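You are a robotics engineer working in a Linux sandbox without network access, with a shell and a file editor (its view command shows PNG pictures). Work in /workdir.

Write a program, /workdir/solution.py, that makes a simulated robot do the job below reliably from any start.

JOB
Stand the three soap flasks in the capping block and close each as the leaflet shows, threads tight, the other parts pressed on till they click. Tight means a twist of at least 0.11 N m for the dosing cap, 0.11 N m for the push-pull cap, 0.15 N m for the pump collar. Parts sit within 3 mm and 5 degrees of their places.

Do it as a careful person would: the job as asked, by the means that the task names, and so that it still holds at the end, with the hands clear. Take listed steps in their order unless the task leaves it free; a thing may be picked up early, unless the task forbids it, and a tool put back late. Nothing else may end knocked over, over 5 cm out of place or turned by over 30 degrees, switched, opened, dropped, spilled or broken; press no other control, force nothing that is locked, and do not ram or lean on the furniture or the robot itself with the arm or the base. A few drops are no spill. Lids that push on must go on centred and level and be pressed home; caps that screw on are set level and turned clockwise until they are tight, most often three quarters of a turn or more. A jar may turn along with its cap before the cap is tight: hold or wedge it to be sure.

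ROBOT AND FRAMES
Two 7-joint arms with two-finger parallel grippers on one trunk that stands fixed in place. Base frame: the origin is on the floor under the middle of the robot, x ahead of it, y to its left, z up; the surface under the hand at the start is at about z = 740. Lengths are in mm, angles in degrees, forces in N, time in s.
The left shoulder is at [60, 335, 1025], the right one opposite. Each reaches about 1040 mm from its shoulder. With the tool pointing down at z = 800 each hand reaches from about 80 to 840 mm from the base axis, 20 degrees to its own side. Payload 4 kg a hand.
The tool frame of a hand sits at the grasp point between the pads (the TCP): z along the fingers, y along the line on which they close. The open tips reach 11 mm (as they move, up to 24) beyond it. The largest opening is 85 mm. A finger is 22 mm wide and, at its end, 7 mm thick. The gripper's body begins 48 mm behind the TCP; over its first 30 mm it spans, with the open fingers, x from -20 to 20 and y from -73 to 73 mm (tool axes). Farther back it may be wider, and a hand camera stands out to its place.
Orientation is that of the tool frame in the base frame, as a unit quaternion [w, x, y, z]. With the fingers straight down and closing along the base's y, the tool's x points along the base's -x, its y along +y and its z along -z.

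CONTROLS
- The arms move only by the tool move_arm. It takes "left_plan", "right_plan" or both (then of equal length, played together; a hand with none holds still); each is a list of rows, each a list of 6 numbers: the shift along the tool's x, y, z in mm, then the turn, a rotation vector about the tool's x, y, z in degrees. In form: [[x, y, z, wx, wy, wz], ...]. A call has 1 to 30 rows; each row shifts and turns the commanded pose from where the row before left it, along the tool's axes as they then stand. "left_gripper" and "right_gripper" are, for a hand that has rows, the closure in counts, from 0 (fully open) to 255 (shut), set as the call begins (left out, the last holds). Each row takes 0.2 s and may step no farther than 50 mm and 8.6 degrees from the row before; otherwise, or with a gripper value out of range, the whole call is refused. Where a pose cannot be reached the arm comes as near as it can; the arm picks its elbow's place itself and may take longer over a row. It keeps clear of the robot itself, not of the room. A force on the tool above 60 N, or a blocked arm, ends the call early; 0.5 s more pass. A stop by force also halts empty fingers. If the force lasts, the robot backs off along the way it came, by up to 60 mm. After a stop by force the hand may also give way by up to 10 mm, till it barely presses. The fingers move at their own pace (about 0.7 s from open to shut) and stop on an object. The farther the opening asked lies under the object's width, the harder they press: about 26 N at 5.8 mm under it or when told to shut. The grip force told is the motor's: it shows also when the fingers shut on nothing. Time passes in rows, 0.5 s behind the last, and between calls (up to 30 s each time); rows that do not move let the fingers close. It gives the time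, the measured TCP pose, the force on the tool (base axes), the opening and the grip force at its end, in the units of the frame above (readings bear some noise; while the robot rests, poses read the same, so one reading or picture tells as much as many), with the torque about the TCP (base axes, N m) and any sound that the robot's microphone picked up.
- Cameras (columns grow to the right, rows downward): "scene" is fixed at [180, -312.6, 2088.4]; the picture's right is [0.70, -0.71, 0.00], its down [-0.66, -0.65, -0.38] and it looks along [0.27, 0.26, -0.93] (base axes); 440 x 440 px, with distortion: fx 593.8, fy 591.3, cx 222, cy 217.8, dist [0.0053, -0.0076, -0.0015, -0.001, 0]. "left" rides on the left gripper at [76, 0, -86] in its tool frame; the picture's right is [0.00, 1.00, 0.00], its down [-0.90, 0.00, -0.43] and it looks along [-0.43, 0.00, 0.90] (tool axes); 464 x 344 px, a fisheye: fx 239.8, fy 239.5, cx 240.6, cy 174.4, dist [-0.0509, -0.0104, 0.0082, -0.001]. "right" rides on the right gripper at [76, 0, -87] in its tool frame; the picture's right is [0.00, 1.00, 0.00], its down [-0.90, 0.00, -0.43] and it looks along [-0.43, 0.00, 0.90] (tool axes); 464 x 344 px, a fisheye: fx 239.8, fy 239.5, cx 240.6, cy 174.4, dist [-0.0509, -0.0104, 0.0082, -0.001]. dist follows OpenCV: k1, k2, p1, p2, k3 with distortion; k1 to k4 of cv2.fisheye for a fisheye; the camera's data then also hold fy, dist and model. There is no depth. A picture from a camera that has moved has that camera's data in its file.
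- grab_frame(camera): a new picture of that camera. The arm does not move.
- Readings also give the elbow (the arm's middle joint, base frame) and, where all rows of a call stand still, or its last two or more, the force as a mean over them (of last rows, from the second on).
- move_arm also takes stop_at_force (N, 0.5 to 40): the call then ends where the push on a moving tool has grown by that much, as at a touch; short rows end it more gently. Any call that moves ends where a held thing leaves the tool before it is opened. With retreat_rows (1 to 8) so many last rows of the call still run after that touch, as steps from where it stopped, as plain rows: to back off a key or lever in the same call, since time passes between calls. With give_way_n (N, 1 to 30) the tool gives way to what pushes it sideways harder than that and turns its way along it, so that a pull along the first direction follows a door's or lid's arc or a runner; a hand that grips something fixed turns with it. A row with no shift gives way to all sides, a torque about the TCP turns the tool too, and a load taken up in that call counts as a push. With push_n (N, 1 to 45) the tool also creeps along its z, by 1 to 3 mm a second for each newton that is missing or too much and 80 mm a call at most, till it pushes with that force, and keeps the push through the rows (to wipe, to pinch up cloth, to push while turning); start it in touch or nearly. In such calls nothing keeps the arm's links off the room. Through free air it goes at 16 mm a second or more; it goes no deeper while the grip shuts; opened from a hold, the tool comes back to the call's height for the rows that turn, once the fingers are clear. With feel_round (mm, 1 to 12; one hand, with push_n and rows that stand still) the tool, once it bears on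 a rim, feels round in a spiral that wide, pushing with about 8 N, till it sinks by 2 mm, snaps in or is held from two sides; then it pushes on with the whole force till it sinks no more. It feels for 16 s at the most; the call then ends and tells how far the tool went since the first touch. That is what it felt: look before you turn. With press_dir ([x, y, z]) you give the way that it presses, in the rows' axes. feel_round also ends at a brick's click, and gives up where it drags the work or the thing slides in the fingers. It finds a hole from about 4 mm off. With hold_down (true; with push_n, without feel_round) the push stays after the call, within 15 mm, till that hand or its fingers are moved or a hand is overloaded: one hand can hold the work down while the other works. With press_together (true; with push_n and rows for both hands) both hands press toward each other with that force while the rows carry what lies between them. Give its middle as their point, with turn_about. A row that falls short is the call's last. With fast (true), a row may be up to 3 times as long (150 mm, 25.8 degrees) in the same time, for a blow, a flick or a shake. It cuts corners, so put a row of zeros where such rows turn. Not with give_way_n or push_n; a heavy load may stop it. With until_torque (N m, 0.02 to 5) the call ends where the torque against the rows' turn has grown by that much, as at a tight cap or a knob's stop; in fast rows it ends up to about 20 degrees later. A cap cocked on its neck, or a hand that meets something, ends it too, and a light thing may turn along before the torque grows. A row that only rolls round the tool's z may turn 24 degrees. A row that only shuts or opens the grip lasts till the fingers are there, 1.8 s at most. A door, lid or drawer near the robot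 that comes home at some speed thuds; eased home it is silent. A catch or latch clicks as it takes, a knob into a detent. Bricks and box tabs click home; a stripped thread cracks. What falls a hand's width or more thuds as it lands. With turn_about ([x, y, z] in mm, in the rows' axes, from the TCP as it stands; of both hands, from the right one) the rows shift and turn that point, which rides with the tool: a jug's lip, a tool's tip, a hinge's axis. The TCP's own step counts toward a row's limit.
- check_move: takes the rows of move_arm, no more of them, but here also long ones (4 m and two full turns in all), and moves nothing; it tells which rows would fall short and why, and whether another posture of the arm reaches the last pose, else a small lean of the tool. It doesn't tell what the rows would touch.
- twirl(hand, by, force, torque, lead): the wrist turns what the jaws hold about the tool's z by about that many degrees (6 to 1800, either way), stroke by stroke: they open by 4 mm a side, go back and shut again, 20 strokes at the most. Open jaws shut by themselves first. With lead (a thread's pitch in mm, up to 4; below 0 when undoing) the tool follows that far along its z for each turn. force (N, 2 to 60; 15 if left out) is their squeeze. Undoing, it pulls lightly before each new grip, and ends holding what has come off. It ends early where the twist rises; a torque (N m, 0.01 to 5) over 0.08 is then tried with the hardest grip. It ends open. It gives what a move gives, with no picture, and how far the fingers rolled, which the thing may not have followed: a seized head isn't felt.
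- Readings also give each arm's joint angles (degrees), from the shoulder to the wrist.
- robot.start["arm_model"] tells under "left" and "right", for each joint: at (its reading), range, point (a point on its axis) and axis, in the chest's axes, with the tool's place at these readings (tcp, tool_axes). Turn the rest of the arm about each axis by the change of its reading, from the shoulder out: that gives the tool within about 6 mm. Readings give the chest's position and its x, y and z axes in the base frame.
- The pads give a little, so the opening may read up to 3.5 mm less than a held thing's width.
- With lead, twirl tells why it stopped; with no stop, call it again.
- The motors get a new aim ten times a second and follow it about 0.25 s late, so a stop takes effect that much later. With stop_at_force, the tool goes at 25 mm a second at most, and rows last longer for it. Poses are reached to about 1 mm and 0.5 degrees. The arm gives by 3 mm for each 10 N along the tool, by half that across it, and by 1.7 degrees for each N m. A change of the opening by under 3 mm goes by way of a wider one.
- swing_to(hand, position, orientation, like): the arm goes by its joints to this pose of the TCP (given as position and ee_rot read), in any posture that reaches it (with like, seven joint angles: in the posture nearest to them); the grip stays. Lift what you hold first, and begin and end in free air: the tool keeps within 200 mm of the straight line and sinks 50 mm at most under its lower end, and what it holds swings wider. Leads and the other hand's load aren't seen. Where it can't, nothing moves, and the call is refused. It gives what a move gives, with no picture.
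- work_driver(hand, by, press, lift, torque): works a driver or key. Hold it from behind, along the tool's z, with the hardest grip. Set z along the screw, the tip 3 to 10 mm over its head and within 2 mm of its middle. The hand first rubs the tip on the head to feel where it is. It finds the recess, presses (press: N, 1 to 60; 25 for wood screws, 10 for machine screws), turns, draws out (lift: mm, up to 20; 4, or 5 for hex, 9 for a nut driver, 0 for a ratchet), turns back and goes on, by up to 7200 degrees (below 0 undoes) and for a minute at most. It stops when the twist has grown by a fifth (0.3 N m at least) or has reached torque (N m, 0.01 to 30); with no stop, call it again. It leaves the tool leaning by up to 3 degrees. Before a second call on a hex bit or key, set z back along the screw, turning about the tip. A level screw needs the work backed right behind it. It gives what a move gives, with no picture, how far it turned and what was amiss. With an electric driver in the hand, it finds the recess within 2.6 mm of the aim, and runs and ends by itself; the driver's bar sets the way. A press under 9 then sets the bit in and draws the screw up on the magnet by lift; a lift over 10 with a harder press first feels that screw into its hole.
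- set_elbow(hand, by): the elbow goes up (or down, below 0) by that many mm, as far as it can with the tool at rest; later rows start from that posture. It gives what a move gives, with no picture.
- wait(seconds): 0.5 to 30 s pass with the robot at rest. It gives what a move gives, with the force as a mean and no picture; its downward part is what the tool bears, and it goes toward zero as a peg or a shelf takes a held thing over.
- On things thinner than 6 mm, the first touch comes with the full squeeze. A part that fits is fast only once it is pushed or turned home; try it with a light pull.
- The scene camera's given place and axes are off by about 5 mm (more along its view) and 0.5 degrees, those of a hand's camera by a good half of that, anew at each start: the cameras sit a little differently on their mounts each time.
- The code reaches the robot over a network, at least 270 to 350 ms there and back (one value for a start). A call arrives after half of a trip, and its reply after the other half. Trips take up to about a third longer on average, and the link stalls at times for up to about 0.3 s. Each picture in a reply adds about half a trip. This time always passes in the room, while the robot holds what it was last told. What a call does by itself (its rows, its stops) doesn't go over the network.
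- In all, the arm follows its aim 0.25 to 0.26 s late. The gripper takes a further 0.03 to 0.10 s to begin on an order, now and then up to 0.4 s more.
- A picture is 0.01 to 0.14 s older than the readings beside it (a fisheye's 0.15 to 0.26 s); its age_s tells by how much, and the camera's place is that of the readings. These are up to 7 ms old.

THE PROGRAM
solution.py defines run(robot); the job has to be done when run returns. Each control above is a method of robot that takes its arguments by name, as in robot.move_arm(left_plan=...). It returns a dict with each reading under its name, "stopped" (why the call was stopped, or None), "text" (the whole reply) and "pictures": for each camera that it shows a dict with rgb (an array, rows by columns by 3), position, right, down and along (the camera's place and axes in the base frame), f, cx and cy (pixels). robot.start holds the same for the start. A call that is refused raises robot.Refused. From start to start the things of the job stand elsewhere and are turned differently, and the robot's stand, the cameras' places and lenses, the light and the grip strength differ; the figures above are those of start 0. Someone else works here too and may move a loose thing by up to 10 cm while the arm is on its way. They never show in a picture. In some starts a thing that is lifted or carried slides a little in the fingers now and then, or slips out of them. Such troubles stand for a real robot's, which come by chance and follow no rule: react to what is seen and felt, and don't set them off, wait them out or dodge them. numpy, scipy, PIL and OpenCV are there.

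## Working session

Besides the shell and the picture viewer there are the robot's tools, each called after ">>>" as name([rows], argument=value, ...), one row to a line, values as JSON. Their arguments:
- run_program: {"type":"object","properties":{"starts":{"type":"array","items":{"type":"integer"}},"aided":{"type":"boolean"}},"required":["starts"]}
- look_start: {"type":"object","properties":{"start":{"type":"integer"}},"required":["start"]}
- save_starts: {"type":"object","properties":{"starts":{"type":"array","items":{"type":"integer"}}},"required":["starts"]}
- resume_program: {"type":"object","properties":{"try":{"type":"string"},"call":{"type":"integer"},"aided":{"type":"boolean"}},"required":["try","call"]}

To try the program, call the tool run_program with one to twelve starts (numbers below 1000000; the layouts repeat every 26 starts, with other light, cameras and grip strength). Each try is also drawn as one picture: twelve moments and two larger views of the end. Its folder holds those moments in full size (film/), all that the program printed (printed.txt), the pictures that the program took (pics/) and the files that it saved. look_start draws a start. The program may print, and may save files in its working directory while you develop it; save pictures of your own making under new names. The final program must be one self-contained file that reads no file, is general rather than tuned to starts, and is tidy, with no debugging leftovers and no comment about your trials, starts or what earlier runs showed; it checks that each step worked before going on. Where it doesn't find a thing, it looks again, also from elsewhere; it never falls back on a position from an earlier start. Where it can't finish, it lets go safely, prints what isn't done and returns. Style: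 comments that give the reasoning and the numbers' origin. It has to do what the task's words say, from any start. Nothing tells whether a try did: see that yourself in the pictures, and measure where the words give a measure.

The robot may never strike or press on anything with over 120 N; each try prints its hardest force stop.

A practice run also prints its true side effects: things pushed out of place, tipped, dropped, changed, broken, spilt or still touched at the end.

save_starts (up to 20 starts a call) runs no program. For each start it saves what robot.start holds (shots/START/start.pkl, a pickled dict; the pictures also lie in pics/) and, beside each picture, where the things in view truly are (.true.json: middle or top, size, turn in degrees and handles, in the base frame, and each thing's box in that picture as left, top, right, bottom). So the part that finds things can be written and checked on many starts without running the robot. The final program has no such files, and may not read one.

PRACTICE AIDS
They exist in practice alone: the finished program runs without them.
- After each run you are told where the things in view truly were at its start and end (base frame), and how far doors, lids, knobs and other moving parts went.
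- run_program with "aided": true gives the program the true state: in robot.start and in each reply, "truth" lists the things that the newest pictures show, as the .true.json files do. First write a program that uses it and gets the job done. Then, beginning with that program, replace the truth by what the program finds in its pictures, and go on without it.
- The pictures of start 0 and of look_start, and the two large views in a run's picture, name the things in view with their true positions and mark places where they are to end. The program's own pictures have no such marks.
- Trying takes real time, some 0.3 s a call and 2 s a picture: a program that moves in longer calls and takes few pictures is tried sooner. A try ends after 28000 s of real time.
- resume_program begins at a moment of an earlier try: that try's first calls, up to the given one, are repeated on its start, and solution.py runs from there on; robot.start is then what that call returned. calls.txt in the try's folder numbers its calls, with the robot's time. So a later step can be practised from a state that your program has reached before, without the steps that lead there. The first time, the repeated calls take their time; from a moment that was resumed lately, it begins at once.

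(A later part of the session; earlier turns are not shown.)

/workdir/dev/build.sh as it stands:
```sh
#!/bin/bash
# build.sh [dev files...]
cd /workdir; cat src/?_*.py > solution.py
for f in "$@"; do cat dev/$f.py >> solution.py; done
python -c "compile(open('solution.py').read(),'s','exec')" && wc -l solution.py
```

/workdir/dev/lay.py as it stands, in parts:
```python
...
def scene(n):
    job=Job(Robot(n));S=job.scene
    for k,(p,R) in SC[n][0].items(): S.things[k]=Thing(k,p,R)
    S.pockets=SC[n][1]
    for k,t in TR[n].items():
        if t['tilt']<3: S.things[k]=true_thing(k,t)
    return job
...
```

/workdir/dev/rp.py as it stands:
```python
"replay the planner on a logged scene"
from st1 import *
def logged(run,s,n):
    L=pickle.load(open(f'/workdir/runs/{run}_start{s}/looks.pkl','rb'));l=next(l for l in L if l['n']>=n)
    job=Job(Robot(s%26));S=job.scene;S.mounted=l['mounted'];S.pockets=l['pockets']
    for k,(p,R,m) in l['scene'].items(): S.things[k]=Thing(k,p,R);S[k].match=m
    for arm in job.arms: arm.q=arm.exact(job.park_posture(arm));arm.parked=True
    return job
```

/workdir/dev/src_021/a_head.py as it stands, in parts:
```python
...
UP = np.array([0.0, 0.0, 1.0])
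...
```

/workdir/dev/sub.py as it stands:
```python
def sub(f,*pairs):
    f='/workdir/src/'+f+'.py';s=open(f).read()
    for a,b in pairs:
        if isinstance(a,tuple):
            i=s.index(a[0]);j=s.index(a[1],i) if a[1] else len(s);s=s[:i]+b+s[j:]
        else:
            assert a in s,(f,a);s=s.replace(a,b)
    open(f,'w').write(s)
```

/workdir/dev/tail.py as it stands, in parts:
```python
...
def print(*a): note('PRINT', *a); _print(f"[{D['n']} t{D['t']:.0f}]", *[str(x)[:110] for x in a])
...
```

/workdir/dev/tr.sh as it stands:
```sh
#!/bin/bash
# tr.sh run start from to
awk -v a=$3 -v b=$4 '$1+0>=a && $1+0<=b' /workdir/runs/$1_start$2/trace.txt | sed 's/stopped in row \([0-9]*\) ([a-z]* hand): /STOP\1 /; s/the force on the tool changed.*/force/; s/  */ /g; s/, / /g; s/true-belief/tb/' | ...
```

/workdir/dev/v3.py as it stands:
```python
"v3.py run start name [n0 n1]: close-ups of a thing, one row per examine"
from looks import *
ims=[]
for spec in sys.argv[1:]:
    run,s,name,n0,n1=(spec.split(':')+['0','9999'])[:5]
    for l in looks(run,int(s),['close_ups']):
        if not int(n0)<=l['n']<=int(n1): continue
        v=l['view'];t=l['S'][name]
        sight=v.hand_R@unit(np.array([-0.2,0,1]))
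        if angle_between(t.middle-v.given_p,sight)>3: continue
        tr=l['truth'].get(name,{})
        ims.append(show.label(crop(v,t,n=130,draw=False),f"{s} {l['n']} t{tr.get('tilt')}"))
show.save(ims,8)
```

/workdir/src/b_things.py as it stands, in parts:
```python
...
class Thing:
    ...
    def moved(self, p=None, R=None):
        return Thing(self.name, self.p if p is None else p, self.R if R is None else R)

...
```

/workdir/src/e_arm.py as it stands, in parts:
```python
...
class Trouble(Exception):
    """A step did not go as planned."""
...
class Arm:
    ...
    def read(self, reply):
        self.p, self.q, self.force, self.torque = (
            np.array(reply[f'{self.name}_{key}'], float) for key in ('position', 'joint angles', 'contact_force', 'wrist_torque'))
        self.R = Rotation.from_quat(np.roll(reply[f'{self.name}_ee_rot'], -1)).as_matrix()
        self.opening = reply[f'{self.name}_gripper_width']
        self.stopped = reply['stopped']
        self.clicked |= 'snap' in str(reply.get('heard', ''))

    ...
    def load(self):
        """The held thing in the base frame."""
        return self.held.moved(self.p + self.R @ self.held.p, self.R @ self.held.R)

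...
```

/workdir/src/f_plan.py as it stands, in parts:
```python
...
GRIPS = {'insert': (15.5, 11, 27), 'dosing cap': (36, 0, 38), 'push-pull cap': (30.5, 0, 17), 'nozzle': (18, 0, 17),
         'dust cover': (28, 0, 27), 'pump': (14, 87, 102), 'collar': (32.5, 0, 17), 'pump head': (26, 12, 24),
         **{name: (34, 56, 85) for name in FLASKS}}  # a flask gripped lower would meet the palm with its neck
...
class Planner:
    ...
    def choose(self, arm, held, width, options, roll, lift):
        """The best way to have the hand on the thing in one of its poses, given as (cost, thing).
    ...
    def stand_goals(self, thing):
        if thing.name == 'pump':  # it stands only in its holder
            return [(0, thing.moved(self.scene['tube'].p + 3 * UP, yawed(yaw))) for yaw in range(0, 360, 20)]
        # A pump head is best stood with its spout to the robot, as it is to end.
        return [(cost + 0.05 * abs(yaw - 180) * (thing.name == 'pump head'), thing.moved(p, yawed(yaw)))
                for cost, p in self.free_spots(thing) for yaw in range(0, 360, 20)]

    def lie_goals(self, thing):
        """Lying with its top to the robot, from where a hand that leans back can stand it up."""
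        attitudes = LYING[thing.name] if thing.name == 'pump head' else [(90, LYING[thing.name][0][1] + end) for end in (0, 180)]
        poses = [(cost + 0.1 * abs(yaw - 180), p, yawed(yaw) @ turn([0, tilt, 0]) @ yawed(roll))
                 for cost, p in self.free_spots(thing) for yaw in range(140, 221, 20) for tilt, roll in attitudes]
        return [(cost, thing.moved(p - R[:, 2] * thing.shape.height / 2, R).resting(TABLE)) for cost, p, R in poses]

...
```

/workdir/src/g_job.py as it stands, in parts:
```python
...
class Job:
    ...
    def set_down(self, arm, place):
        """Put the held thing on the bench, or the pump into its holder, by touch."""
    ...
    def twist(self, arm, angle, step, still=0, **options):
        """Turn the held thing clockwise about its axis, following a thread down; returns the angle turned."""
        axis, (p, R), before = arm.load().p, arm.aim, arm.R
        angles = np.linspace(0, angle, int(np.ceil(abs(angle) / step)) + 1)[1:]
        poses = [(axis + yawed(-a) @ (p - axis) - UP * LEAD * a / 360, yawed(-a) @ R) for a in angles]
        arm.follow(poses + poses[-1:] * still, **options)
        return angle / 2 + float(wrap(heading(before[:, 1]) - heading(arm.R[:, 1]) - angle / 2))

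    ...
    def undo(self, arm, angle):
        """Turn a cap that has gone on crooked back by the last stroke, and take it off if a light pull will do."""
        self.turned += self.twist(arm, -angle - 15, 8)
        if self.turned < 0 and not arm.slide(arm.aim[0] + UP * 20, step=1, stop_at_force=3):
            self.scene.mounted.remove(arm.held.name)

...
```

```bash
cd /workdir/dev; python e7.py | grep -c "no clear"; cat > e.py <<'E'
from sub import sub
sub('g_job',
(("        for goals in (planner.stand_goals(load)","        raise Trouble(f'there is no place to set"),
"""        # Where the fingers would be too near the bench, the thing has to drop the last few millimetres.
        for drop, goals in product((0, 8), (planner.stand_goals(load), planner.lie_goals(load))):
            goals = [(cost, goal.moved(goal.p + drop * UP)) for cost, goal in goals]
            place = planner.choose(arm, arm.held, max(arm.opening, GRIPS[load.name][0]), goals, arm.q[6], 30)
            if place:
                return self.set_down(arm, place)
"""),
(("    def undo(self","    def regrip"),""),
("""                        self.undo(arm, self.turned - before)
""","""                        self.turned += self.twist(arm, before - self.turned - 15, 8)
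                        if self.turned < 0:  # turned back off the thread, so it lifts off
                            self.scene.mounted.remove(name)
"""),
)
E
python e.py; sed -n '/def screw/,/def aim_spout/p' ../src/g_job.py; ./tr.sh 030 0 68 106 150 | cut -c1-150 | head -24
```

```text
0
    def screw(self, arm, name):
        """Screw the cap down, stroke by stroke. `arm` is the one that holds it on its thread, if any."""
        width, home = GRIPS[name][0], self.scene.seat(name).p[2]
        rest = home + SEATS[name][2] - SEATS[name][3]
        rows = min(self.planner.arcs(arm, arm.held, width, arm.load())[1][0] - 3, 24) if arm else 0
        strokes = None
        while self.turned < 800:  # the threads are one and a half turns long
            if rows > 0:
                before = self.turned
                self.turned += self.twist(arm, 8 * rows, 8, until_torque=0.15)
                if arm.stopped and self.tighten(arm, name):
                    self.twist(arm, -PLAY, 2, still=1)
                    if self.turned < 270:  # the task's three quarters of a turn
                        self.turned += self.twist(arm, before - self.turned - 15, 8)
                        if self.turned < 0:  # turned back off the thread, so it lifts off
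                            self.scene.mounted.remove(name)
                        raise Trouble(f'the {name} binds before it is down')
                    return self.let_go(arm, width + 12)
            cap = arm.load() if arm else self.scene[name]
            cap = self.scene[name] = Thing(name, np.r_[cap.p[:2], max(rest - LEAD * self.turned / 360, home)])
            if arm:
                arm.release(width + 12)
            strokes = strokes or self.planner.strokes(cap)
            self.regrip(arm, cap, *strokes[:3])
            arm, rows = strokes[0], strokes[3]
        self.scene.mounted.remove(name)  # it has missed the thread, so it lifts off
        raise Trouble(f'the {name} does not get tight')

    def aim_spout(self, arm):
68 t194 . sw r travel<set_on 0 [608.5 12.8 955.5] e [-0.7 0.8 -0.6] F [-0.3 1.0 0.2] Tz 0.0 w 31.6 25.8 
69 t195 . sw r set_on<mount 0 [608.7 11.7 938.0] e [-0.5 -0.3 -0.1] F [-1.0 0.1 0.8] Tz -0.01 w 31.6 26.4 
70 t200 . mo r bear_down<set_on 29 [609.8 11.5 898.5] e [ 0.6 -0.5 18.2] F [0.2 0.1 0.1] Tz -0.02 w 31.6 25.9 STOP24 force
71 t202 . mo r bear_down<set_on 10 [609.3 11.7 898.7] e [-0.5 0.2 18.6] F [-0.6 -0.3 1.0] Tz -0.01 w 31.6 25.8 STOP4 force
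72 t203 . mo r rise<set_on 2 [609.2 11.6 938.5] e [-0.1 -0.1 0.4] F [0.9 0.0 -1.1] Tz -0.03 w 31.6 25.9 
73 t204 . sw r set_on<mount 0 [610.4 12.3 937.5] e [-0.4 0.3 -0.6] F [-0.1 -0.5 -0.5] Tz 0.04 w 31.6 25.8 
74 t210 . mo r bear_down<set_on 29 [610.8 11.5 898.6] e [-0. -0.5 17.8] F [0.2 -0.6 0.6] Tz -0.01 w 31.6 26.0 STOP23 force
75 t211 . mo r bear_down<set_on 10 [610.3 11.0 898.6] e [-0.5 -0.5 18.5] F [0.1 0.2 0.2] Tz -0.02 w 31.6 26.0 STOP4 force
76 t212 . mo r rise<set_on 2 [609.8 10.4 939.2] e [-0.5 -0.6 1.1] F [-0.7 0.4 -0.3] Tz -0.03 w 31.6 26.3 
77 t214 . sw r set_on<mount 0 [609.2 13.4 938.5] e [-0. -0.2 0.4] F [0.2 0.3 0.0] Tz -0.02 w 31.6 25.5 
78 t219 . mo r bear_down<set_on 30 [610.2 12.5 896.3] e [ 1. -1.1 16.5] F [0.0 -0.2 -0.4] Tz -0.01 w 31.6 25.8 STOP24 force
79 t221 . mo r bear_down<set_on 9 [610.1 12.9 896.3] e [-0.1 0.4 16.2] F [0.8 -0.1 0.2] Tz 0.01 w 31.6 25.6 STOP3 force
80 t222 . mo r rise<set_on 3 [608.2 12.4 939.5] e [-1.9 -0.5 1.4] F [0.2 0.2 0.1] Tz 0.01 w 31.6 26.2 
81 t223 . sw r set_on<mount 0 [607.7 11.9 938.0] e [ 0.1 -0.1 -0.1] F [0.1 0.8 0.4] Tz 0.0 w 31.6 25.7 
82 t229 . mo r bear_down<set_on 29 [608.5 12.0 895.1] e [ 0.9 -0. 14.8] F [0.6 -0.6 1.8] Tz -0.05 w 31.6 25.8 STOP25 force
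83 t230 . mo r bear_down<set_on 8 [607.8 11.6 894.7] e [-0.7 -0.4 14.6] F [-0.4 0.7 0.8] Tz -0.01 w 31.6 25.4 STOP4 force
84 t232 . mo r rise<set_on 3 [607.5 12.4 937.2] e [-0.3 0.8 -0.9] F [0.9 -0.4 -0.8] Tz 0.01 w 31.6 26.2 
85 t233 . sw r set_on<mount 0 [608.9 10.0 938.8] e [-0.3 -0.4 0.7] F [-0.7 0.2 0.3] Tz -0.03 w 31.6 25.6 
86 t239 . mo r bear_down<set_on 30 [610.0 9.3 895.7] e [ 0.8 -1.1 16.2] F [-0.4 0.1 0.7] Tz 0.0 w 31.6 26.1 STOP25 force
87 t240 . mo r bear_down<set_on 8 [609.9 9.8 895.6] e [-0.1 0.5 15.5] F [1.0 0.2 -0.2] Tz -0.03 w 31.6 25.6 STOP4 force
88 t242 . mo r rise<set_on 3 [608.5 8.5 937.6] e [-1.4 -1.3 -0.5] F [-0.2 -0.4 -0.6] Tz 0.01 w 31.6 25.7 
89 t243 . sw r set_on<mount 0 [611.4 14.0 938.2] e [ 0.1 -0.1 0.1] F [1.4 -0.2 -1.0] Tz -0.01 w 31.6 26.0 
90 t248 . mo r bear_down<set_on 30 [611.3 13.5 896.5] e [-0. -0.6 16.4] F [0.7 -0.4 -0.3] Tz 0.0 w 31.6 25.5 STOP25 force
91 t250 . mo r bear_down<set_on 9 [611.9 13.7 896.4] e [ 0.6 0.2 16.3] F [0.0 0.9 0.7] Tz -0.01 w 31.6 25.5 STOP4 force
```

```bash
cd /workdir/dev; ./build.sh tail; cat > chk.py <<'E'
"judge a run from its traces: troubles, clicks, torques"
import sys,glob,re
for run in sys.argv[1:]:
    for f in sorted(glob.glob(f'/workdir/runs/{run}_start*/trace.txt'),key=lambda f:int(f.split('start')[1].split('/')[0])):
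        L=open(f).read().split('\n');s=f.split('start')[1].split('/')[0]
        tq=[];last=None
        for l in L:
            if 'TORQUE' in l: last=l.split()[-1]
            if 'MOUNT' in l and last: tq.append(last);last=None
        fmax=max(abs(float(x)) for l in L for m in re.findall(r' F \[(.*?)\]',l) for x in m.split(','))
        print(s,'snaps',sum('snap' in l for l in L),'torques',tq,'probes',sum('rise<set_on' in l for l in L),'press',sum('fingertips_on<press' in l for l in L),'refused',sum('REFUSED' in l for l in L),'posture',sum('POSTURE' in l for l in L),'Fmax',fmax,'sounds',set(re.findall(r'thud|crack|click',' '.join(l for l in L if 'PRINT' not in l))),L[-2].split('END')[-1])
E
python chk.py 028
```

```text
2099 solution.py
1 snaps 4 torques ['0.17', '0.17', '0.38'] probes 1 press 2 refused 0 posture 0 Fmax 10.1 sounds set()  cpu 126
3 snaps 4 torques ['0.14', '0.22', '0.32'] probes 1 press 8 refused 3 posture 1 Fmax 39.7 sounds set()  cpu 109
13 snaps 4 torques ['0.23', '0.17', '0.47'] probes 0 press 2 refused 0 posture 0 Fmax 9.1 sounds set()  cpu 180
18 snaps 2 torques ['0.22', '0.20'] probes 3 press 20 refused 0 posture 0 Fmax 38.9 sounds set()  cpu 133
23 snaps 4 torques ['0.24', '0.17', '0.46'] probes 2 press 0 refused 0 posture 0 Fmax 13.7 sounds set()  cpu 92
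```

>>> run_program(starts=[104,105,106,107,108,109,110,111,112,113,114,115], aided=true)

```text
start 104: the program ran to its end; ended at 723 s after 278 calls; force stops 0; side effects: none; picture: runs/031_start104/film.png
truly, at the start (base frame, mm): laundry soap flask middle [619.0, 311.0, 800.0], turned -8.0 degrees; dish soap flask middle [510.0, 414.0, 800.0], turned -93.0 degrees; hand soap flask middle [706.0, 233.0, 800.0], turned -177.0 degrees; pump body middle [701.0, -259.0, 811.0], turned -90.0 degrees; pouring insert middle [708.0, 84.0, 753.0], turned -89.0 degrees; dosing cap middle [800.0, -216.0, 760.0], turned 60.0 degrees; push-pull cap middle [363.0, -44.0, 758.0], turned -80.0 degrees; push-pull nozzle middle [457.0, 15.0, 749.0], turned -148.0 degrees; dust cover middle [471.0, 100.0, 754.0], turned -159.0 degrees; pump collar middle [591.0, -338.0, 749.0], turned 144.0 degrees; pump head middle [559.0, -267.0, 762.0], turned -105.0 degrees; closure board middle [633.0, -197.0, 789.0], turned -90.0 degrees
truly, at the end (base frame, mm): laundry soap flask middle [610.0, 184.0, 808.0], turned -90.0 degrees; dish soap flask middle [611.0, 100.0, 808.0], turned -91.0 degrees; hand soap flask middle [610.0, 16.0, 808.0], turned 90.0 degrees; pump body middle [610.0, 16.0, 841.0], turned -48.0 degrees; dosing cap middle [610.0, 184.0, 874.0], turned -114.0 degrees; push-pull cap middle [611.0, 100.0, 871.0], turned 69.0 degrees; dust cover middle [611.0, 100.0, 886.0], turned -163.0 degrees; pump collar middle [610.0, 16.0, 864.0], turned -13.0 degrees; pump head middle [600.0, 16.0, 899.0], turned -91.0 degrees; closure board middle [633.0, -197.0, 789.0], turned -90.0 degrees
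[278 t723] The three flasks stand in the block and are closed.

start 105: the program ran to its end; ended at 885 s after 340 calls; force stops 0; side effects: none; picture: runs/031_start105/film.png
truly, at the start (base frame, mm): laundry soap flask middle [536.0, 127.0, 800.0], turned -78.0 degrees; dish soap flask middle [575.0, 355.0, 800.0], turned 50.0 degrees; hand soap flask middle [666.0, 433.0, 800.0], turned -94.0 degrees; pump body middle [751.0, -259.0, 811.0], turned -90.0 degrees; pouring insert middle [826.0, -198.0, 753.0], turned 120.0 degrees; dosing cap middle [533.0, -300.0, 760.0], turned -23.0 degrees; push-pull cap middle [683.0, -111.0, 768.0], turned -151.0 degrees; push-pull nozzle middle [720.0, -40.0, 749.0], turned -130.0 degrees; dust cover middle [780.0, -329.0, 754.0], turned 174.0 degrees; pump collar middle [537.0, 7.0, 749.0], turned -115.0 degrees; pump head middle [462.0, 62.0, 752.0], turned -125.0 degrees; closure board middle [683.0, -197.0, 789.0], turned -90.0 degrees
truly, at the end (base frame, mm): laundry soap flask middle [660.0, 184.0, 808.0], turned -91.0 degrees; dish soap flask middle [660.0, 100.0, 808.0], turned 90.0 degrees; hand soap flask middle [661.0, 16.0, 808.0], turned -90.0 degrees; pump body middle [660.0, 15.0, 841.0], turned -61.0 degrees; dosing cap middle [660.0, 184.0, 874.0], turned -143.0 degrees; push-pull cap middle [660.0, 100.0, 871.0], turned -6.0 degrees; dust cover middle [660.0, 100.0, 886.0], turned 105.0 degrees; pump collar middle [661.0, 16.0, 864.0], turned 53.0 degrees; pump head middle [651.0, 15.0, 899.0], turned -90.0 degrees
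[340 t885] The three flasks stand in the block and are closed.

start 106: the program ran to its end; ended at 733 s after 292 calls; force stops 0; side effects: none; picture: runs/031_start106/film.png
truly, at the start (base frame, mm): laundry soap flask middle [758.0, 361.0, 800.0], turned -147.0 degrees; dish soap flask middle [698.0, 189.0, 800.0], turned 116.0 degrees; hand soap flask middle [621.0, 321.0, 800.0], turned -78.0 degrees; pump body middle [701.0, -359.0, 811.0], turned -90.0 degrees; pouring insert middle [491.0, -368.0, 753.0], turned -46.0 degrees; dosing cap middle [699.0, -121.0, 760.0], turned 37.0 degrees; push-pull cap middle [653.0, -484.0, 758.0], turned 162.0 degrees; push-pull nozzle middle [486.0, -297.0, 749.0], turned 99.0 degrees; dust cover middle [466.0, -60.0, 754.0], turned -56.0 degrees; pump collar middle [856.0, -193.0, 749.0], turned 6.0 degrees; pump head middle [606.0, -351.0, 762.0], turned 104.0 degrees; closure board middle [633.0, -297.0, 789.0], turned -90.0 degrees
truly, at the end (base frame, mm): laundry soap flask middle [610.0, 85.0, 808.0], turned -90.0 degrees; dish soap flask middle [611.0, 0.0, 808.0], turned 90.0 degrees; hand soap flask middle [611.0, -85.0, 808.0], turned -91.0 degrees; pump body middle [610.0, -86.0, 841.0], turned -62.0 degrees; dosing cap middle [610.0, 85.0, 874.0], turned -114.0 degrees; push-pull cap middle [611.0, 0.0, 871.0], turned 77.0 degrees; dust cover middle [611.0, 0.0, 886.0], turned -52.0 degrees; pump collar middle [611.0, -85.0, 864.0], turned -176.0 degrees; pump head middle [601.0, -85.0, 899.0], turned -91.0 degrees; closure board middle [632.0, -297.0, 789.0], turned -90.0 degrees
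[201 t496] collar: the collar is not where it was
[292 t733] The three flasks stand in the block and are closed.

start 107: the program ran to its end; ended at 965 s after 381 calls; force stops 0; side effects: none; picture: runs/031_start107/film.png
truly, at the start (base frame, mm): laundry soap flask middle [598.0, 317.0, 800.0], turned 62.0 degrees; dish soap flask middle [606.0, 217.0, 800.0], turned -32.0 degrees; hand soap flask middle [550.0, -37.0, 800.0], turned -91.0 degrees; pump body middle [751.0, -359.0, 811.0], turned -90.0 degrees; pouring insert middle [545.0, -354.0, 753.0], turned -146.0 degrees; dosing cap middle [836.0, -314.0, 757.0], turned 83.0 degrees; push-pull cap middle [649.0, -293.0, 768.0], turned -105.0 degrees; push-pull nozzle middle [601.0, -79.0, 749.0], turned -126.0 degrees; dust cover middle [502.0, -177.0, 754.0], turned 75.0 degrees; pump collar middle [593.0, -475.0, 749.0], turned -101.0 degrees; pump head middle [445.0, -90.0, 752.0], turned 110.0 degrees; closure leaflet middle [816.0, 69.0, 873.0], turned -88.0 degrees; closure board middle [683.0, -297.0, 789.0], turned -90.0 degrees
truly, at the end (base frame, mm): laundry soap flask middle [660.0, 85.0, 808.0], turned 90.0 degrees; dish soap flask middle [659.0, 0.0, 808.0], turned -90.0 degrees; hand soap flask middle [660.0, -84.0, 808.0], turned -90.0 degrees; pump body middle [660.0, -85.0, 841.0], turned -76.0 degrees; dosing cap middle [660.0, 85.0, 874.0], turned -42.0 degrees; push-pull cap middle [659.0, 0.0, 871.0], turned 131.0 degrees; push-pull nozzle middle [659.0, 0.0, 885.0], turned -97.0 degrees; dust cover middle [659.0, 0.0, 886.0], turned 98.0 degrees; pump collar middle [660.0, -84.0, 864.0], turned 111.0 degrees; pump head middle [650.0, -85.0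, 899.0], turned -92.0 degrees; closure board middle [683.0, -297.0, 789.0], turned -90.0 degrees
[130 t346] dosing cap: the dosing cap slipped out of the fingers
[381 t965] The three flasks stand in the block and are closed.

start 108: the program ran to its end; ended at 816 s after 334 calls; force stops 0; side effects: none; picture: runs/031_start108/film.png
truly, at the start (base frame, mm): laundry soap flask middle [691.0, 201.0, 800.0], turned -111.0 degrees; dish soap flask middle [629.0, 404.0, 800.0], turned -145.0 degrees; hand soap flask middle [587.0, 129.0, 800.0], turned 122.0 degrees; pump body middle [794.0, -385.0, 811.0], turned -94.0 degrees; pouring insert middle [616.0, 33.0, 753.0], turned 45.0 degrees; dosing cap middle [796.0, -113.0, 760.0], turned 96.0 degrees; push-pull cap middle [531.0, -295.0, 758.0], turned 177.0 degrees; push-pull nozzle middle [524.0, -23.0, 749.0], turned 117.0 degrees; dust cover middle [753.0, -257.0, 764.0], turned 179.0 degrees; pump collar middle [888.0, -263.0, 749.0], turned -76.0 degrees; pump head middle [682.0, -284.0, 762.0], turned -89.0 degrees; closure board middle [731.0, -318.0, 789.0], turned -94.0 degrees
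truly, at the end (base frame, mm): laundry soap flask middle [710.0, 84.0, 808.0], turned -92.0 degrees; dish soap flask middle [710.0, 0.0, 808.0], turned 89.0 degrees; hand soap flask middle [710.0, -85.0, 808.0], turned 89.0 degrees; pump body middle [710.0, -85.0, 841.0], turned -66.0 degrees; dosing cap middle [710.0, 84.0, 874.0], turned -130.0 degrees; push-pull cap middle [710.0, 0.0, 871.0], turned 30.0 degrees; push-pull nozzle middle [710.0, 0.0, 885.0], turned 113.0 degrees; dust cover middle [710.0, 0.0, 886.0], turned -170.0 degrees; pump collar middle [710.0, -85.0, 864.0], turned 107.0 degrees; pump head middle [701.0, -85.0, 899.0], turned -91.0 degrees
[34 t117] blue flask: the dosing cap is not where it was
[334 t816] The three flasks stand in the block and are closed.

start 109: the program ran to its end; ended at 790 s after 302 calls; force stops 0; side effects: none; picture: runs/031_start109/film.png
truly, at the start (base frame, mm): laundry soap flask middle [672.0, 270.0, 800.0], turned -123.0 degrees; dish soap flask middle [714.0, 442.0, 800.0], turned -149.0 degrees; hand soap flask middle [421.0, 321.0, 800.0], turned -145.0 degrees; pump body middle [746.0, -318.0, 811.0], turned -93.0 degrees; pouring insert middle [579.0, 114.0, 753.0], turned -112.0 degrees; dosing cap middle [587.0, -334.0, 770.0], turned 110.0 degrees; push-pull cap middle [895.0, -388.0, 758.0], turned -26.0 degrees; push-pull nozzle middle [928.0, -202.0, 749.0], turned 176.0 degrees; dust cover middle [583.0, 18.0, 754.0], turned -16.0 degrees; pump collar middle [485.0, -289.0, 749.0], turned -147.0 degrees; pump head middle [638.0, -112.0, 752.0], turned -123.0 degrees; closure board middle [681.0, -253.0, 789.0], turned -93.0 degrees
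truly, at the end (base frame, mm): laundry soap flask middle [660.0, 135.0, 808.0], turned -90.0 degrees; dish soap flask middle [660.0, 51.0, 808.0], turned -90.0 degrees; hand soap flask middle [660.0, -35.0, 808.0], turned 89.0 degrees; pump body middle [660.0, -35.0, 841.0], turned -79.0 degrees; pouring insert middle [660.0, 135.0, 873.0], turned -114.0 degrees; dosing cap middle [660.0, 135.0, 874.0], turned -60.0 degrees; push-pull cap middle [660.0, 51.0, 871.0], turned -97.0 degrees; dust cover middle [660.0, 51.0, 886.0], turned 16.0 degrees; pump collar middle [660.0, -35.0, 864.0], turned 85.0 degrees; pump head middle [651.0, -35.0, 899.0], turned -90.0 degrees; closure board middle [681.0, -253.0, 789.0], turned -93.0 degrees
[50 t179] green flask: the green flask slid so far that the fingers hold it by another part
[302 t790] The three flasks stand in the block and are closed.

start 110: the program ran to its end; ended at 723 s after 280 calls; force stops 0; side effects: none; picture: runs/031_start110/film.png
truly, at the start (base frame, mm): laundry soap flask middle [648.0, 391.0, 800.0], turned 21.0 degrees; dish soap flask middle [494.0, 226.0, 800.0], turned -126.0 degrees; hand soap flask middle [565.0, 169.0, 800.0], turned 95.0 degrees; pump body middle [737.0, -248.0, 811.0], turned -94.0 degrees; pouring insert middle [523.0, -231.0, 753.0], turned 113.0 degrees; dosing cap middle [750.0, 28.0, 760.0], turned -128.0 degrees; push-pull cap middle [943.0, -220.0, 758.0], turned -157.0 degrees; push-pull nozzle middle [745.0, -30.0, 749.0], turned -42.0 degrees; dust cover middle [542.0, -21.0, 754.0], turned -54.0 degrees; pump collar middle [536.0, 73.0, 749.0], turned 60.0 degrees; pump head middle [614.0, -253.0, 762.0], turned 118.0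 degrees; closure board middle [673.0, -181.0, 789.0], turned -94.0 degrees
truly, at the end (base frame, mm): laundry soap flask middle [660.0, 185.0, 808.0], turned 90.0 degrees; dish soap flask middle [660.0, 100.0, 808.0], turned -90.0 degrees; hand soap flask middle [660.0, 15.0, 808.0], turned 90.0 degrees; pump body middle [660.0, 15.0, 841.0], turned -64.0 degrees; dosing cap middle [660.0, 185.0, 874.0], turned 62.0 degrees; push-pull cap middle [660.0, 100.0, 871.0], turned 92.0 degrees; dust cover middle [660.0, 100.0, 886.0], turned -50.0 degrees; pump collar middle [660.0, 15.0, 864.0], turned -128.0 degrees; pump head middle [650.0, 15.0, 899.0], turned -91.0 degrees
[280 t723] The three flasks stand in the block and are closed.

start 111: the program ran to its end; ended at 708 s after 273 calls; force stops 0; side effects: none; picture: runs/031_start111/film.png
truly, at the start (base frame, mm): laundry soap flask middle [670.0, 291.0, 800.0], turned -74.0 degrees; dish soap flask middle [518.0, 162.0, 800.0], turned 177.0 degrees; hand soap flask middle [674.0, 401.0, 800.0], turned 179.0 degrees; pump body middle [751.0, -359.0, 811.0], turned -90.0 degrees; pouring insert middle [702.0, -286.0, 763.0], turned 34.0 degrees; dosing cap middle [837.0, -266.0, 760.0], turned 93.0 degrees; push-pull cap middle [529.0, 47.0, 758.0], turned -120.0 degrees; push-pull nozzle middle [481.0, -322.0, 749.0], turned -137.0 degrees; dust cover middle [849.0, -332.0, 754.0], turned 27.0 degrees; pump collar middle [769.0, -103.0, 749.0], turned -167.0 degrees; pump head middle [513.0, -251.0, 752.0], turned 27.0 degrees; closure board middle [683.0, -297.0, 789.0], turned -90.0 degrees
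truly, at the end (base frame, mm): laundry soap flask middle [660.0, 85.0, 808.0], turned -90.0 degrees; dish soap flask middle [660.0, 0.0, 808.0], turned 90.0 degrees; hand soap flask middle [659.0, -85.0, 808.0], turned 90.0 degrees; pump body middle [660.0, -85.0, 841.0], turned -59.0 degrees; dosing cap middle [660.0, 85.0, 874.0], turned -59.0 degrees; push-pull cap middle [660.0, 0.0, 871.0], turned 66.0 degrees; push-pull nozzle middle [660.0, 0.0, 885.0], turned -74.0 degrees; dust cover middle [660.0, 0.0, 886.0], turned 47.0 degrees; pump collar middle [659.0, -85.0, 864.0], turned 3.0 degrees; pump head middle [650.0, -85.0, 899.0], turned -91.0 degrees; closure board middle [682.0, -297.0, 789.0], turned -90.0 degrees
[273 t708] The three flasks stand in the block and are closed.

start 112: the program ran to its end; ended at 708 s after 277 calls; force stops 0; side effects: none; picture: runs/031_start112/film.png
truly, at the start (base frame, mm): laundry soap flask middle [550.0, 255.0, 800.0], turned -136.0 degrees; dish soap flask middle [516.0, 489.0, 800.0], turned 129.0 degrees; hand soap flask middle [719.0, 423.0, 800.0], turned 44.0 degrees; pump body middle [751.0, -259.0, 811.0], turned -90.0 degrees; pouring insert middle [634.0, -70.0, 753.0], turned -35.0 degrees; dosing cap middle [572.0, 154.0, 760.0], turned -61.0 degrees; push-pull cap middle [447.0, 126.0, 758.0], turned -118.0 degrees; push-pull nozzle middle [742.0, 104.0, 749.0], turned -49.0 degrees; dust cover middle [662.0, -188.0, 764.0], turned -71.0 degrees; pump collar middle [846.0, -138.0, 749.0], turned 98.0 degrees; pump head middle [520.0, -307.0, 752.0], turned 3.0 degrees; closure board middle [683.0, -197.0, 789.0], turned -90.0 degrees; closure leaflet middle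 [913.0, 177.0, 873.0], turned -78.0 degrees
truly, at the end (base frame, mm): laundry soap flask middle [660.0, 184.0, 808.0], turned -91.0 degrees; dish soap flask middle [661.0, 100.0, 808.0], turned 89.0 degrees; hand soap flask middle [660.0, 15.0, 808.0], turned -91.0 degrees; pump body middle [660.0, 15.0, 841.0], turned -62.0 degrees; dosing cap middle [660.0, 184.0, 874.0], turned 114.0 degrees; push-pull cap middle [661.0, 100.0, 871.0], turned 12.0 degrees; dust cover middle [661.0, 100.0, 886.0], turned -51.0 degrees; pump collar middle [660.0, 15.0, 864.0], turned -89.0 degrees; pump head middle [650.0, 15.0, 899.0], turned -89.0 degrees
[277 t708] The three flasks stand in the block and are closed.

start 113: the program ran to its end; ended at 1656 s after 544 calls; force stops 0; side effects: none; picture: runs/031_start113/film.png
truly, at the start (base frame, mm): laundry soap flask middle [420.0, 357.0, 800.0], turned -125.0 degrees; dish soap flask middle [760.0, 431.0, 800.0], turned -143.0 degrees; hand soap flask middle [597.0, 453.0, 800.0], turned -94.0 degrees; pump body middle [701.0, -309.0, 811.0], turned -90.0 degrees; pouring insert middle [696.0, 27.0, 753.0], turned 49.0 degrees; dosing cap middle [435.0, -168.0, 760.0], turned 16.0 degrees; push-pull cap middle [535.0, -388.0, 758.0], turned 151.0 degrees; push-pull nozzle middle [615.0, 40.0, 757.0], turned -147.0 degrees; dust cover middle [857.0, -158.0, 754.0], turned 52.0 degrees; pump collar middle [461.0, 88.0, 749.0], turned -27.0 degrees; pump head middle [693.0, -446.0, 752.0], turned -65.0 degrees; closure board middle [633.0, -247.0, 789.0], turned -90.0 degrees; closure leaflet middle [864.0, 112.0, 873.0], turned -89.0 degrees
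truly, at the end (base frame, mm): laundry soap flask middle [610.0, 134.0, 808.0], turned -86.0 degrees; dish soap flask middle [819.0, 456.0, 766.0], turned -53.0 degrees; hand soap flask middle [597.0, 453.0, 800.0], turned -94.0 degrees; pump body middle [701.0, -309.0, 811.0], turned -90.0 degrees; pouring insert middle [696.0, 27.0, 753.0], turned 49.0 degrees; dosing cap middle [435.0, -168.0, 760.0], turned 16.0 degrees; push-pull cap middle [535.0, -388.0, 758.0], turned 151.0 degrees; push-pull nozzle middle [480.0, 0.0, 749.0], turned -152.0 degrees; dust cover middle [857.0, -158.0, 754.0], turned 52.0 degrees; pump collar middle [461.0, 88.0, 749.0], turned -27.0 degrees; pump head middle [693.0, -446.0, 752.0], turned -65.0 degrees; closure board middle [633.0, -247.0, 789.0], turned -90.0 degrees
[56 t222] blue flask: the nozzle is not where it was
[121 t408] green flask: the green flask slipped out of the fingers
[154 t506] green flask: the green flask is not where it was
[192 t614] green flask: the fingers closed to 0 mm, which is not the green flask
[230 t730] green flask: the fingers closed to 0 mm, which is not the green flask
[266 t821] green flask: the green flask is not where it was
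[352 t1082] green flask: the fingers closed to 34 mm, which is not the green flask
[385 t1179] green flask: the green flask is not where it was
[423 t1282] green flask: the fingers closed to 0 mm, which is not the green flask
[461 t1394] green flask: the fingers closed to 0 mm, which is not the green flask
[543 t1650] green flask: nowhere to be seen: green flask
[544 t1656] Not done: green flask, pink flask, insert, dosing cap, push-pull cap, nozzle, dust cover, pump, collar, pump h

start 114: the program ran to its end; ended at 816 s after 311 calls; force stops 0; side effects: none; picture: runs/031_start114/film.png
truly, at the start (base frame, mm): laundry soap flask middle [673.0, 282.0, 800.0], turned 150.0 degrees; dish soap flask middle [714.0, 545.0, 800.0], turned 98.0 degrees; hand soap flask middle [552.0, 65.0, 800.0], turned -40.0 degrees; pump body middle [715.0, -304.0, 811.0], turned -89.0 degrees; pouring insert middle [507.0, -175.0, 751.0], turned 143.0 degrees; dosing cap middle [531.0, -1.0, 760.0], turned -177.0 degrees; push-pull cap middle [633.0, -190.0, 768.0], turned -105.0 degrees; push-pull nozzle middle [733.0, 61.0, 749.0], turned -60.0 degrees; dust cover middle [752.0, -98.0, 754.0], turned 144.0 degrees; pump collar middle [642.0, -426.0, 749.0], turned 88.0 degrees; pump head middle [628.0, -333.0, 762.0], turned 97.0 degrees; closure board middle [646.0, -243.0, 789.0], turned -89.0 degrees
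truly, at the end (base frame, mm): laundry soap flask middle [659.0, 134.0, 808.0], turned 90.0 degrees; dish soap flask middle [660.0, 50.0, 808.0], turned 90.0 degrees; hand soap flask middle [660.0, -34.0, 808.0], turned -91.0 degrees; pump body middle [660.0, -34.0, 841.0], turned -62.0 degrees; dosing cap middle [659.0, 134.0, 874.0], turned 21.0 degrees; push-pull cap middle [660.0, 50.0, 871.0], turned 12.0 degrees; push-pull nozzle middle [660.0, 50.0, 885.0], turned -73.0 degrees; dust cover middle [660.0, 50.0, 886.0], turned 165.0 degrees; pump collar middle [660.0, -34.0, 864.0], turned -58.0 degrees; pump head middle [651.0, -34.0, 899.0], turned -89.0 degrees; closure board middle [646.0, -243.0, 789.0], turned -89.0 degrees
[311 t816] The three flasks stand in the block and are closed.

start 115: the program ran to its end; ended at 671 s after 265 calls; force stops 0; side effects: none; picture: runs/031_start115/film.png
truly, at the start (base frame, mm): laundry soap flask middle [675.0, 203.0, 800.0], turned -51.0 degrees; dish soap flask middle [522.0, 204.0, 800.0], turned -152.0 degrees; hand soap flask middle [556.0, 378.0, 800.0], turned -71.0 degrees; pump body middle [691.0, -347.0, 811.0], turned -86.0 degrees; pouring insert middle [466.0, -356.0, 753.0], turned -165.0 degrees; dosing cap middle [832.0, -463.0, 760.0], turned -137.0 degrees; push-pull cap middle [444.0, -49.0, 758.0], turned 91.0 degrees; push-pull nozzle middle [424.0, -413.0, 749.0], turned 154.0 degrees; dust cover middle [827.0, -330.0, 754.0], turned 98.0 degrees; pump collar middle [489.0, 9.0, 749.0], turned -64.0 degrees; pump head middle [612.0, -193.0, 762.0], turned -122.0 degrees; closure board middle [619.0, -289.0, 789.0], turned -86.0 degrees; closure leaflet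 middle [866.0, -35.0, 873.0], turned -85.0 degrees
truly, at the end (base frame, mm): laundry soap flask middle [610.0, 85.0, 808.0], turned -90.0 degrees; dish soap flask middle [610.0, 0.0, 808.0], turned -89.0 degrees; hand soap flask middle [611.0, -85.0, 808.0], turned -90.0 degrees; pump body middle [610.0, -84.0, 841.0], turned -56.0 degrees; dosing cap middle [610.0, 85.0, 874.0], turned 88.0 degrees; push-pull cap middle [610.0, 0.0, 871.0], turned -153.0 degrees; dust cover middle [610.0, 0.0, 886.0], turned 131.0 degrees; pump collar middle [611.0, -85.0, 864.0], turned 98.0 degrees; pump head middle [600.0, -84.0, 899.0], turned -90.0 degrees; closure board middle [619.0, -289.0, 789.0], turned -87.0 degrees
[265 t671] The three flasks stand in the block and are closed.
```

```bash
cd /workdir/dev; python chk.py 031; for x in "106 201" "108 34" "113 56"; do set -- $x; ./tr.sh 031 $1 $2 $2 | head -3; done; ./tr.sh 031 113 112 122 150; grep "PICK\|LOOK.*green\|PRINT" ../runs/031_start113/trace.txt | awk '$1+0>121' | sed 's/true-belief/tb/; s/  */ /g; s/tool \[[^]]*\]//' | cut -c1-150 | grep -v "LOOK close_ups" | head -40
```

```text
104 snaps 4 torques ['0.23', '0.36', '0.37'] probes 0 press 0 refused 0 posture 0 Fmax 3.3 sounds set()  cpu 118
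105 snaps 4 torques ['0.56', '0.20', '0.39'] probes 0 press 0 refused 0 posture 0 Fmax 14.0 sounds set()  cpu 94
106 snaps 4 torques ['0.18', '0.19', '0.44'] probes 1 press 0 refused 0 posture 0 Fmax 3.7 sounds set()  cpu 66
107 snaps 4 torques ['0.18', '0.21', '0.34'] probes 3 press 0 refused 3 posture 2 Fmax 3.2 sounds {'thud'}  cpu 98
108 snaps 4 torques ['0.95', '0.38', '0.33'] probes 0 press 0 refused 0 posture 0 Fmax 13.3 sounds set()  cpu 90
109 snaps 4 torques ['0.15', '0.18', '0.60'] probes 0 press 0 refused 0 posture 0 Fmax 13.1 sounds set()  cpu 102
110 snaps 4 torques ['0.20', '0.22', '0.49'] probes 0 press 0 refused 0 posture 0 Fmax 12.6 sounds set()  cpu 83
111 snaps 4 torques ['0.22', '0.21', '0.44'] probes 0 press 0 refused 0 posture 0 Fmax 13.4 sounds set()  cpu 82
112 snaps 4 torques ['0.51', '0.46', '0.61'] probes 0 press 0 refused 0 posture 0 Fmax 2.6 sounds set()  cpu 87
113 snaps 0 torques [] probes 0 press 0 refused 3 posture 1 Fmax 5.8 sounds set()  cpu 246
114 snaps 4 torques ['0.19', '0.21', '0.32'] probes 0 press 0 refused 1 posture 0 Fmax 2.9 sounds set()  cpu 102
115 snaps 4 torques ['0.18', '0.18', '0.29'] probes 0 press 0 refused 0 posture 0 Fmax 13.0 sounds set()  cpu 70
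201 t496 LOOK sight collar tb [-50.2 -44.6 0. ] tool [-52.4 -17.6 -38.1] tilt 0 yaw 7.0 foot 740.0
201 t496 TRACK collar None None
201 t496 PRINT collar: the collar is not where it was
34 t117 LOOK sight dosing cap tb [-33.6 -45.2 -0. ] tool [-22.8 50.5 -10. ] tilt 0 yaw 100.0 foot 740.0
34 t117 TRACK dosing cap None None
34 t117 PRINT blue flask: the dosing cap is not where it was
56 t222 LOOK sight nozzle tb [1.4 1.1 0.5] tool [ 1.3 -1.2 -0.5] tilt 0 yaw -147.0 foot 748.0
56 t222 TRACK nozzle None None
56 t222 PRINT blue flask: the nozzle is not where it was
112 t385 . mo l set_opening<release 1 [611.0 134.3 831.8] e [ 0.7 -0.3 0.1] F [0.1 0.3 -0.1] Tz -0.02 w 48.0 0.0 
113 t387 . mo l rise<let_go 5 [610.3 133.8 915.3] e [ 0. -0.8 -1.1] F [-0.3 -0.2 -0.5] Tz 0.01 w 48.0 0.0 
114 t387 LOOK confirm blue flask tb [-0.3 -0. 0. ] tool [-0. -0.3 -0. ] tilt 0 yaw -86.0 foot 748.0
114 t387 TRACK blue flask match 0.72 ('err' array([-0.3 -0.9 -0. ]))
114 t387 == MOUNT green flask
114 t387 PICK green flask left lean 12/12 cost 7 open 48 from [758.5 430.6 740. ] tilt 0 to [610.8 49.4 748. ] held [-15.4 0. 81.2]
115 t396 . sw l travel<sight 0 [757.4 429.5 909.9] e [0.3 0.1 0.1] F [0.0 0.3 -0.8] Tz 0.0 w 48.0 0.0 
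116 t396 LOOK sight green flask tb [ 1.5 0.4 -0. ] tool [1.4 0.6 0.3] tilt 0 yaw -143.0 foot 740.0
116 t396 TRACK green flask match 0.71 ('err' array([-1.1 -0.6 0. ]))
117 t397 . sw l take_hold<pick 0 [757.8 429.3 894.9] e [ 0.6 -0.1 0.1] F [-0.1 -1.1 0.1] Tz -0.01 w 48.0 0.1 
118 t402 . mo l take_hold<pick 19 [757.0 429.7 822.2] e [-0.2 0.3 -0.4] F [0.4 -0.8 -0.6] Tz -0.02 w 48.0 0.1 
119 t403 . mo l set_opening<grip 1 [757.1 429.6 822.7] e [-0.1 0.2 0.1] F [-1.1 0.6 0.1] Tz -0.01 w 34.0 44.9 
120 t405 . mo l rise<pick 5 [756.8 428.8 910.5] e [-0.4 -0.6 0.7] F [-0.4 -0.1 -3.0] Tz 0.0 w 34.0 44.9 
121 t408 . sw l travel<set_on 0 [748.8 355.6 928.0] e [138. 304.4 -92. ] F [1.5 -0.5 -0.6] Tz 0.03 w 0.2 34.4 stopped (left hand): the held thing left
121 t408 PRINT green flask: the green flask slipped out of the fingers
122 t410 . mo l rise<free_hands 2 [748.8 356.2 960.1] e [0. 0.6 2.1] F [0.1 0.8 0.9] Tz 0.02 w 0.2 33.4 
151 t496 PICK green flask left lean 12/12 cost 10 open 48 from [794.1 439.4 740. ] tilt 0 to [610.8 49.4 748. ] held [-15.4 0. 81.2]
154 t506 LOOK sight green flask tb [ 22.9 19.6 -34. ]  tilt 90 yaw 129.0 foot 740.0
154 t506 PRINT green flask: the green flask is not where it was
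184 t595 PICK green flask left lean 24/24 cost 11 open 48 from [794.4 439.9 740. ] tilt 0 to [610.8 49.4 748. ] held [-30.7 0. 77.3]
187 t604 LOOK sight green flask tb [ 22.6 19.1 -34. ]  tilt 90 yaw 129.0 foot 740.0
192 t614 PRINT green flask: the fingers closed to 0 mm, which is not the green flask
222 t700 PICK green flask left lean 12/12 cost 15 open 48 from [794.4 438.5 740. ] tilt 0 to [610.8 49.4 748. ] held [15.4 0. 81.2]
225 t719 LOOK sight green flask tb [ 22.6 20.5 -34. ]  tilt 90 yaw 129.0 foot 740.0
230 t730 PRINT green flask: the fingers closed to 0 mm, which is not the green flask
262 t809 PICK green flask left lean 34/56 cost 28 open 66 from [864.3 489.3 756.8] tilt 90 to [480. 220. 740.] held [60.6 -0. 54.4]
266 t821 LOOK sight green flask tb [0.6 5.9 9.2]  tilt 90 yaw 129.0 foot 740.0
266 t821 PRINT green flask: the green flask is not where it was
344 t1055 PICK green flask left lean 44/46 cost 28 open 66 from [864. 488.6 756.8] tilt 90 to [480. 220. 740.] held [-52.3 0. 61.6]
347 t1072 LOOK sight green flask tb [1.1 6.2 9.2]  tilt 90 yaw 129.0 foot 740.0
352 t1082 PRINT green flask: the fingers closed to 34 mm, which is not the green flask
382 t1163 PICK green flask left lean 24/24 cost 15 open 48 from [794.1 436.8 740. ] tilt 0 to [610.8 49.4 748. ] held [30.7 0. 77.3]
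385 t1179 LOOK sight green flask tb [ 24.9 19.2 -34. ]  tilt 90 yaw -53.0 foot 740.0
385 t1179 PRINT green flask: the green flask is not where it was
415 t1259 PICK green flask left lean 12/12 cost 15 open 48 from [793.8 436.9 740. ] tilt 0 to [610.8 49.4 748. ] held [-15.4 0. 81.2]
418 t1271 LOOK sight green flask tb [ 25.2 19.1 -34. ]  tilt 90 yaw -53.0 foot 740.0
423 t1282 PRINT green flask: the fingers closed to 0 mm, which is not the green flask
453 t1373 PICK green flask left lean 24/24 cost 16 open 48 from [795.2 438.1 740. ] tilt 0 to [610.8 49.4 748. ] held [-30.7 0. 77.3]
456 t1384 LOOK sight green flask tb [ 23.8 17.9 -34. ]  tilt 90 yaw -53.0 foot 740.0
461 t1394 PRINT green flask: the fingers closed to 0 mm, which is not the green flask
543 t1650 PRINT green flask: nowhere to be seen: green flask
544 t1656 PRINT Not done: green flask, pink flask, insert, dosing cap, push-pull cap, nozzle, dust cover, pump, collar, pump head.
```

```bash
cd /workdir/dev; python v3.py "031:113:green flask:122:300"; cat st1.py
```

```text
"plans for a thing put in a given attitude"
from mock import *
def setup(n):
    job=Job(Robot(n));S=job.scene
    for k,(p,R) in SC[n][0].items(): S.things[k]=Thing(k,p,R)
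    S.pockets=SC[n][1]
    for arm in job.arms: arm.q=arm.exact(job.park_posture(arm));arm.parked=True
    return job
def lay(job,name,xy,yaw,tilt,roll=90):
    R=yawed(yaw)@turn([0,tilt,0])@yawed(roll)
    t=Thing(name,np.r_[xy,760]-R[:,2]*SHAPES[name].height/2,R).resting(TABLE);job.scene[name]=t;return t
def desc(plan):
    if not plan: return '-'
    l=lambda R:round(angle_between(R[:,2],-UP))
    return f"{plan.arm.name[0]}{l(plan.pick.posture.R)}/{l(plan.place.posture.R)}>{plan.place.thing.tilt:.0f}w{plan.width:.0f}c{plan.cost:.0f}"
if __name__=='__main__':
    job=setup(0);P=job.planner
    for name,tilt,roll in [('insert',109,90),('insert',73,90),('insert',180,0),('push-pull cap',119,90),('push-pull cap',90,90),('pump head',73,73),('pump head',180,0),('nozzle',90,90),('collar',90,0),('dosing cap',90,0),('blue flask',90,90),('pump',106,90),('pump',83,90)]:
        if len(sys.argv)>1 and name not in sys.argv[1:]: continue
        xy=P.free_spots(job.scene[name])[0][1][:2];old=job.scene[name];t0=time.time();out=[]
        for yaw in (180,90,0):
            t=lay(job,name,xy,yaw,tilt,roll);out.append(desc(P.to_seat(t) or P.aside(t)))
        print(name,tilt,xy,out,'%.0fs'%(time.time()-t0));job.scene[name]=old
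```

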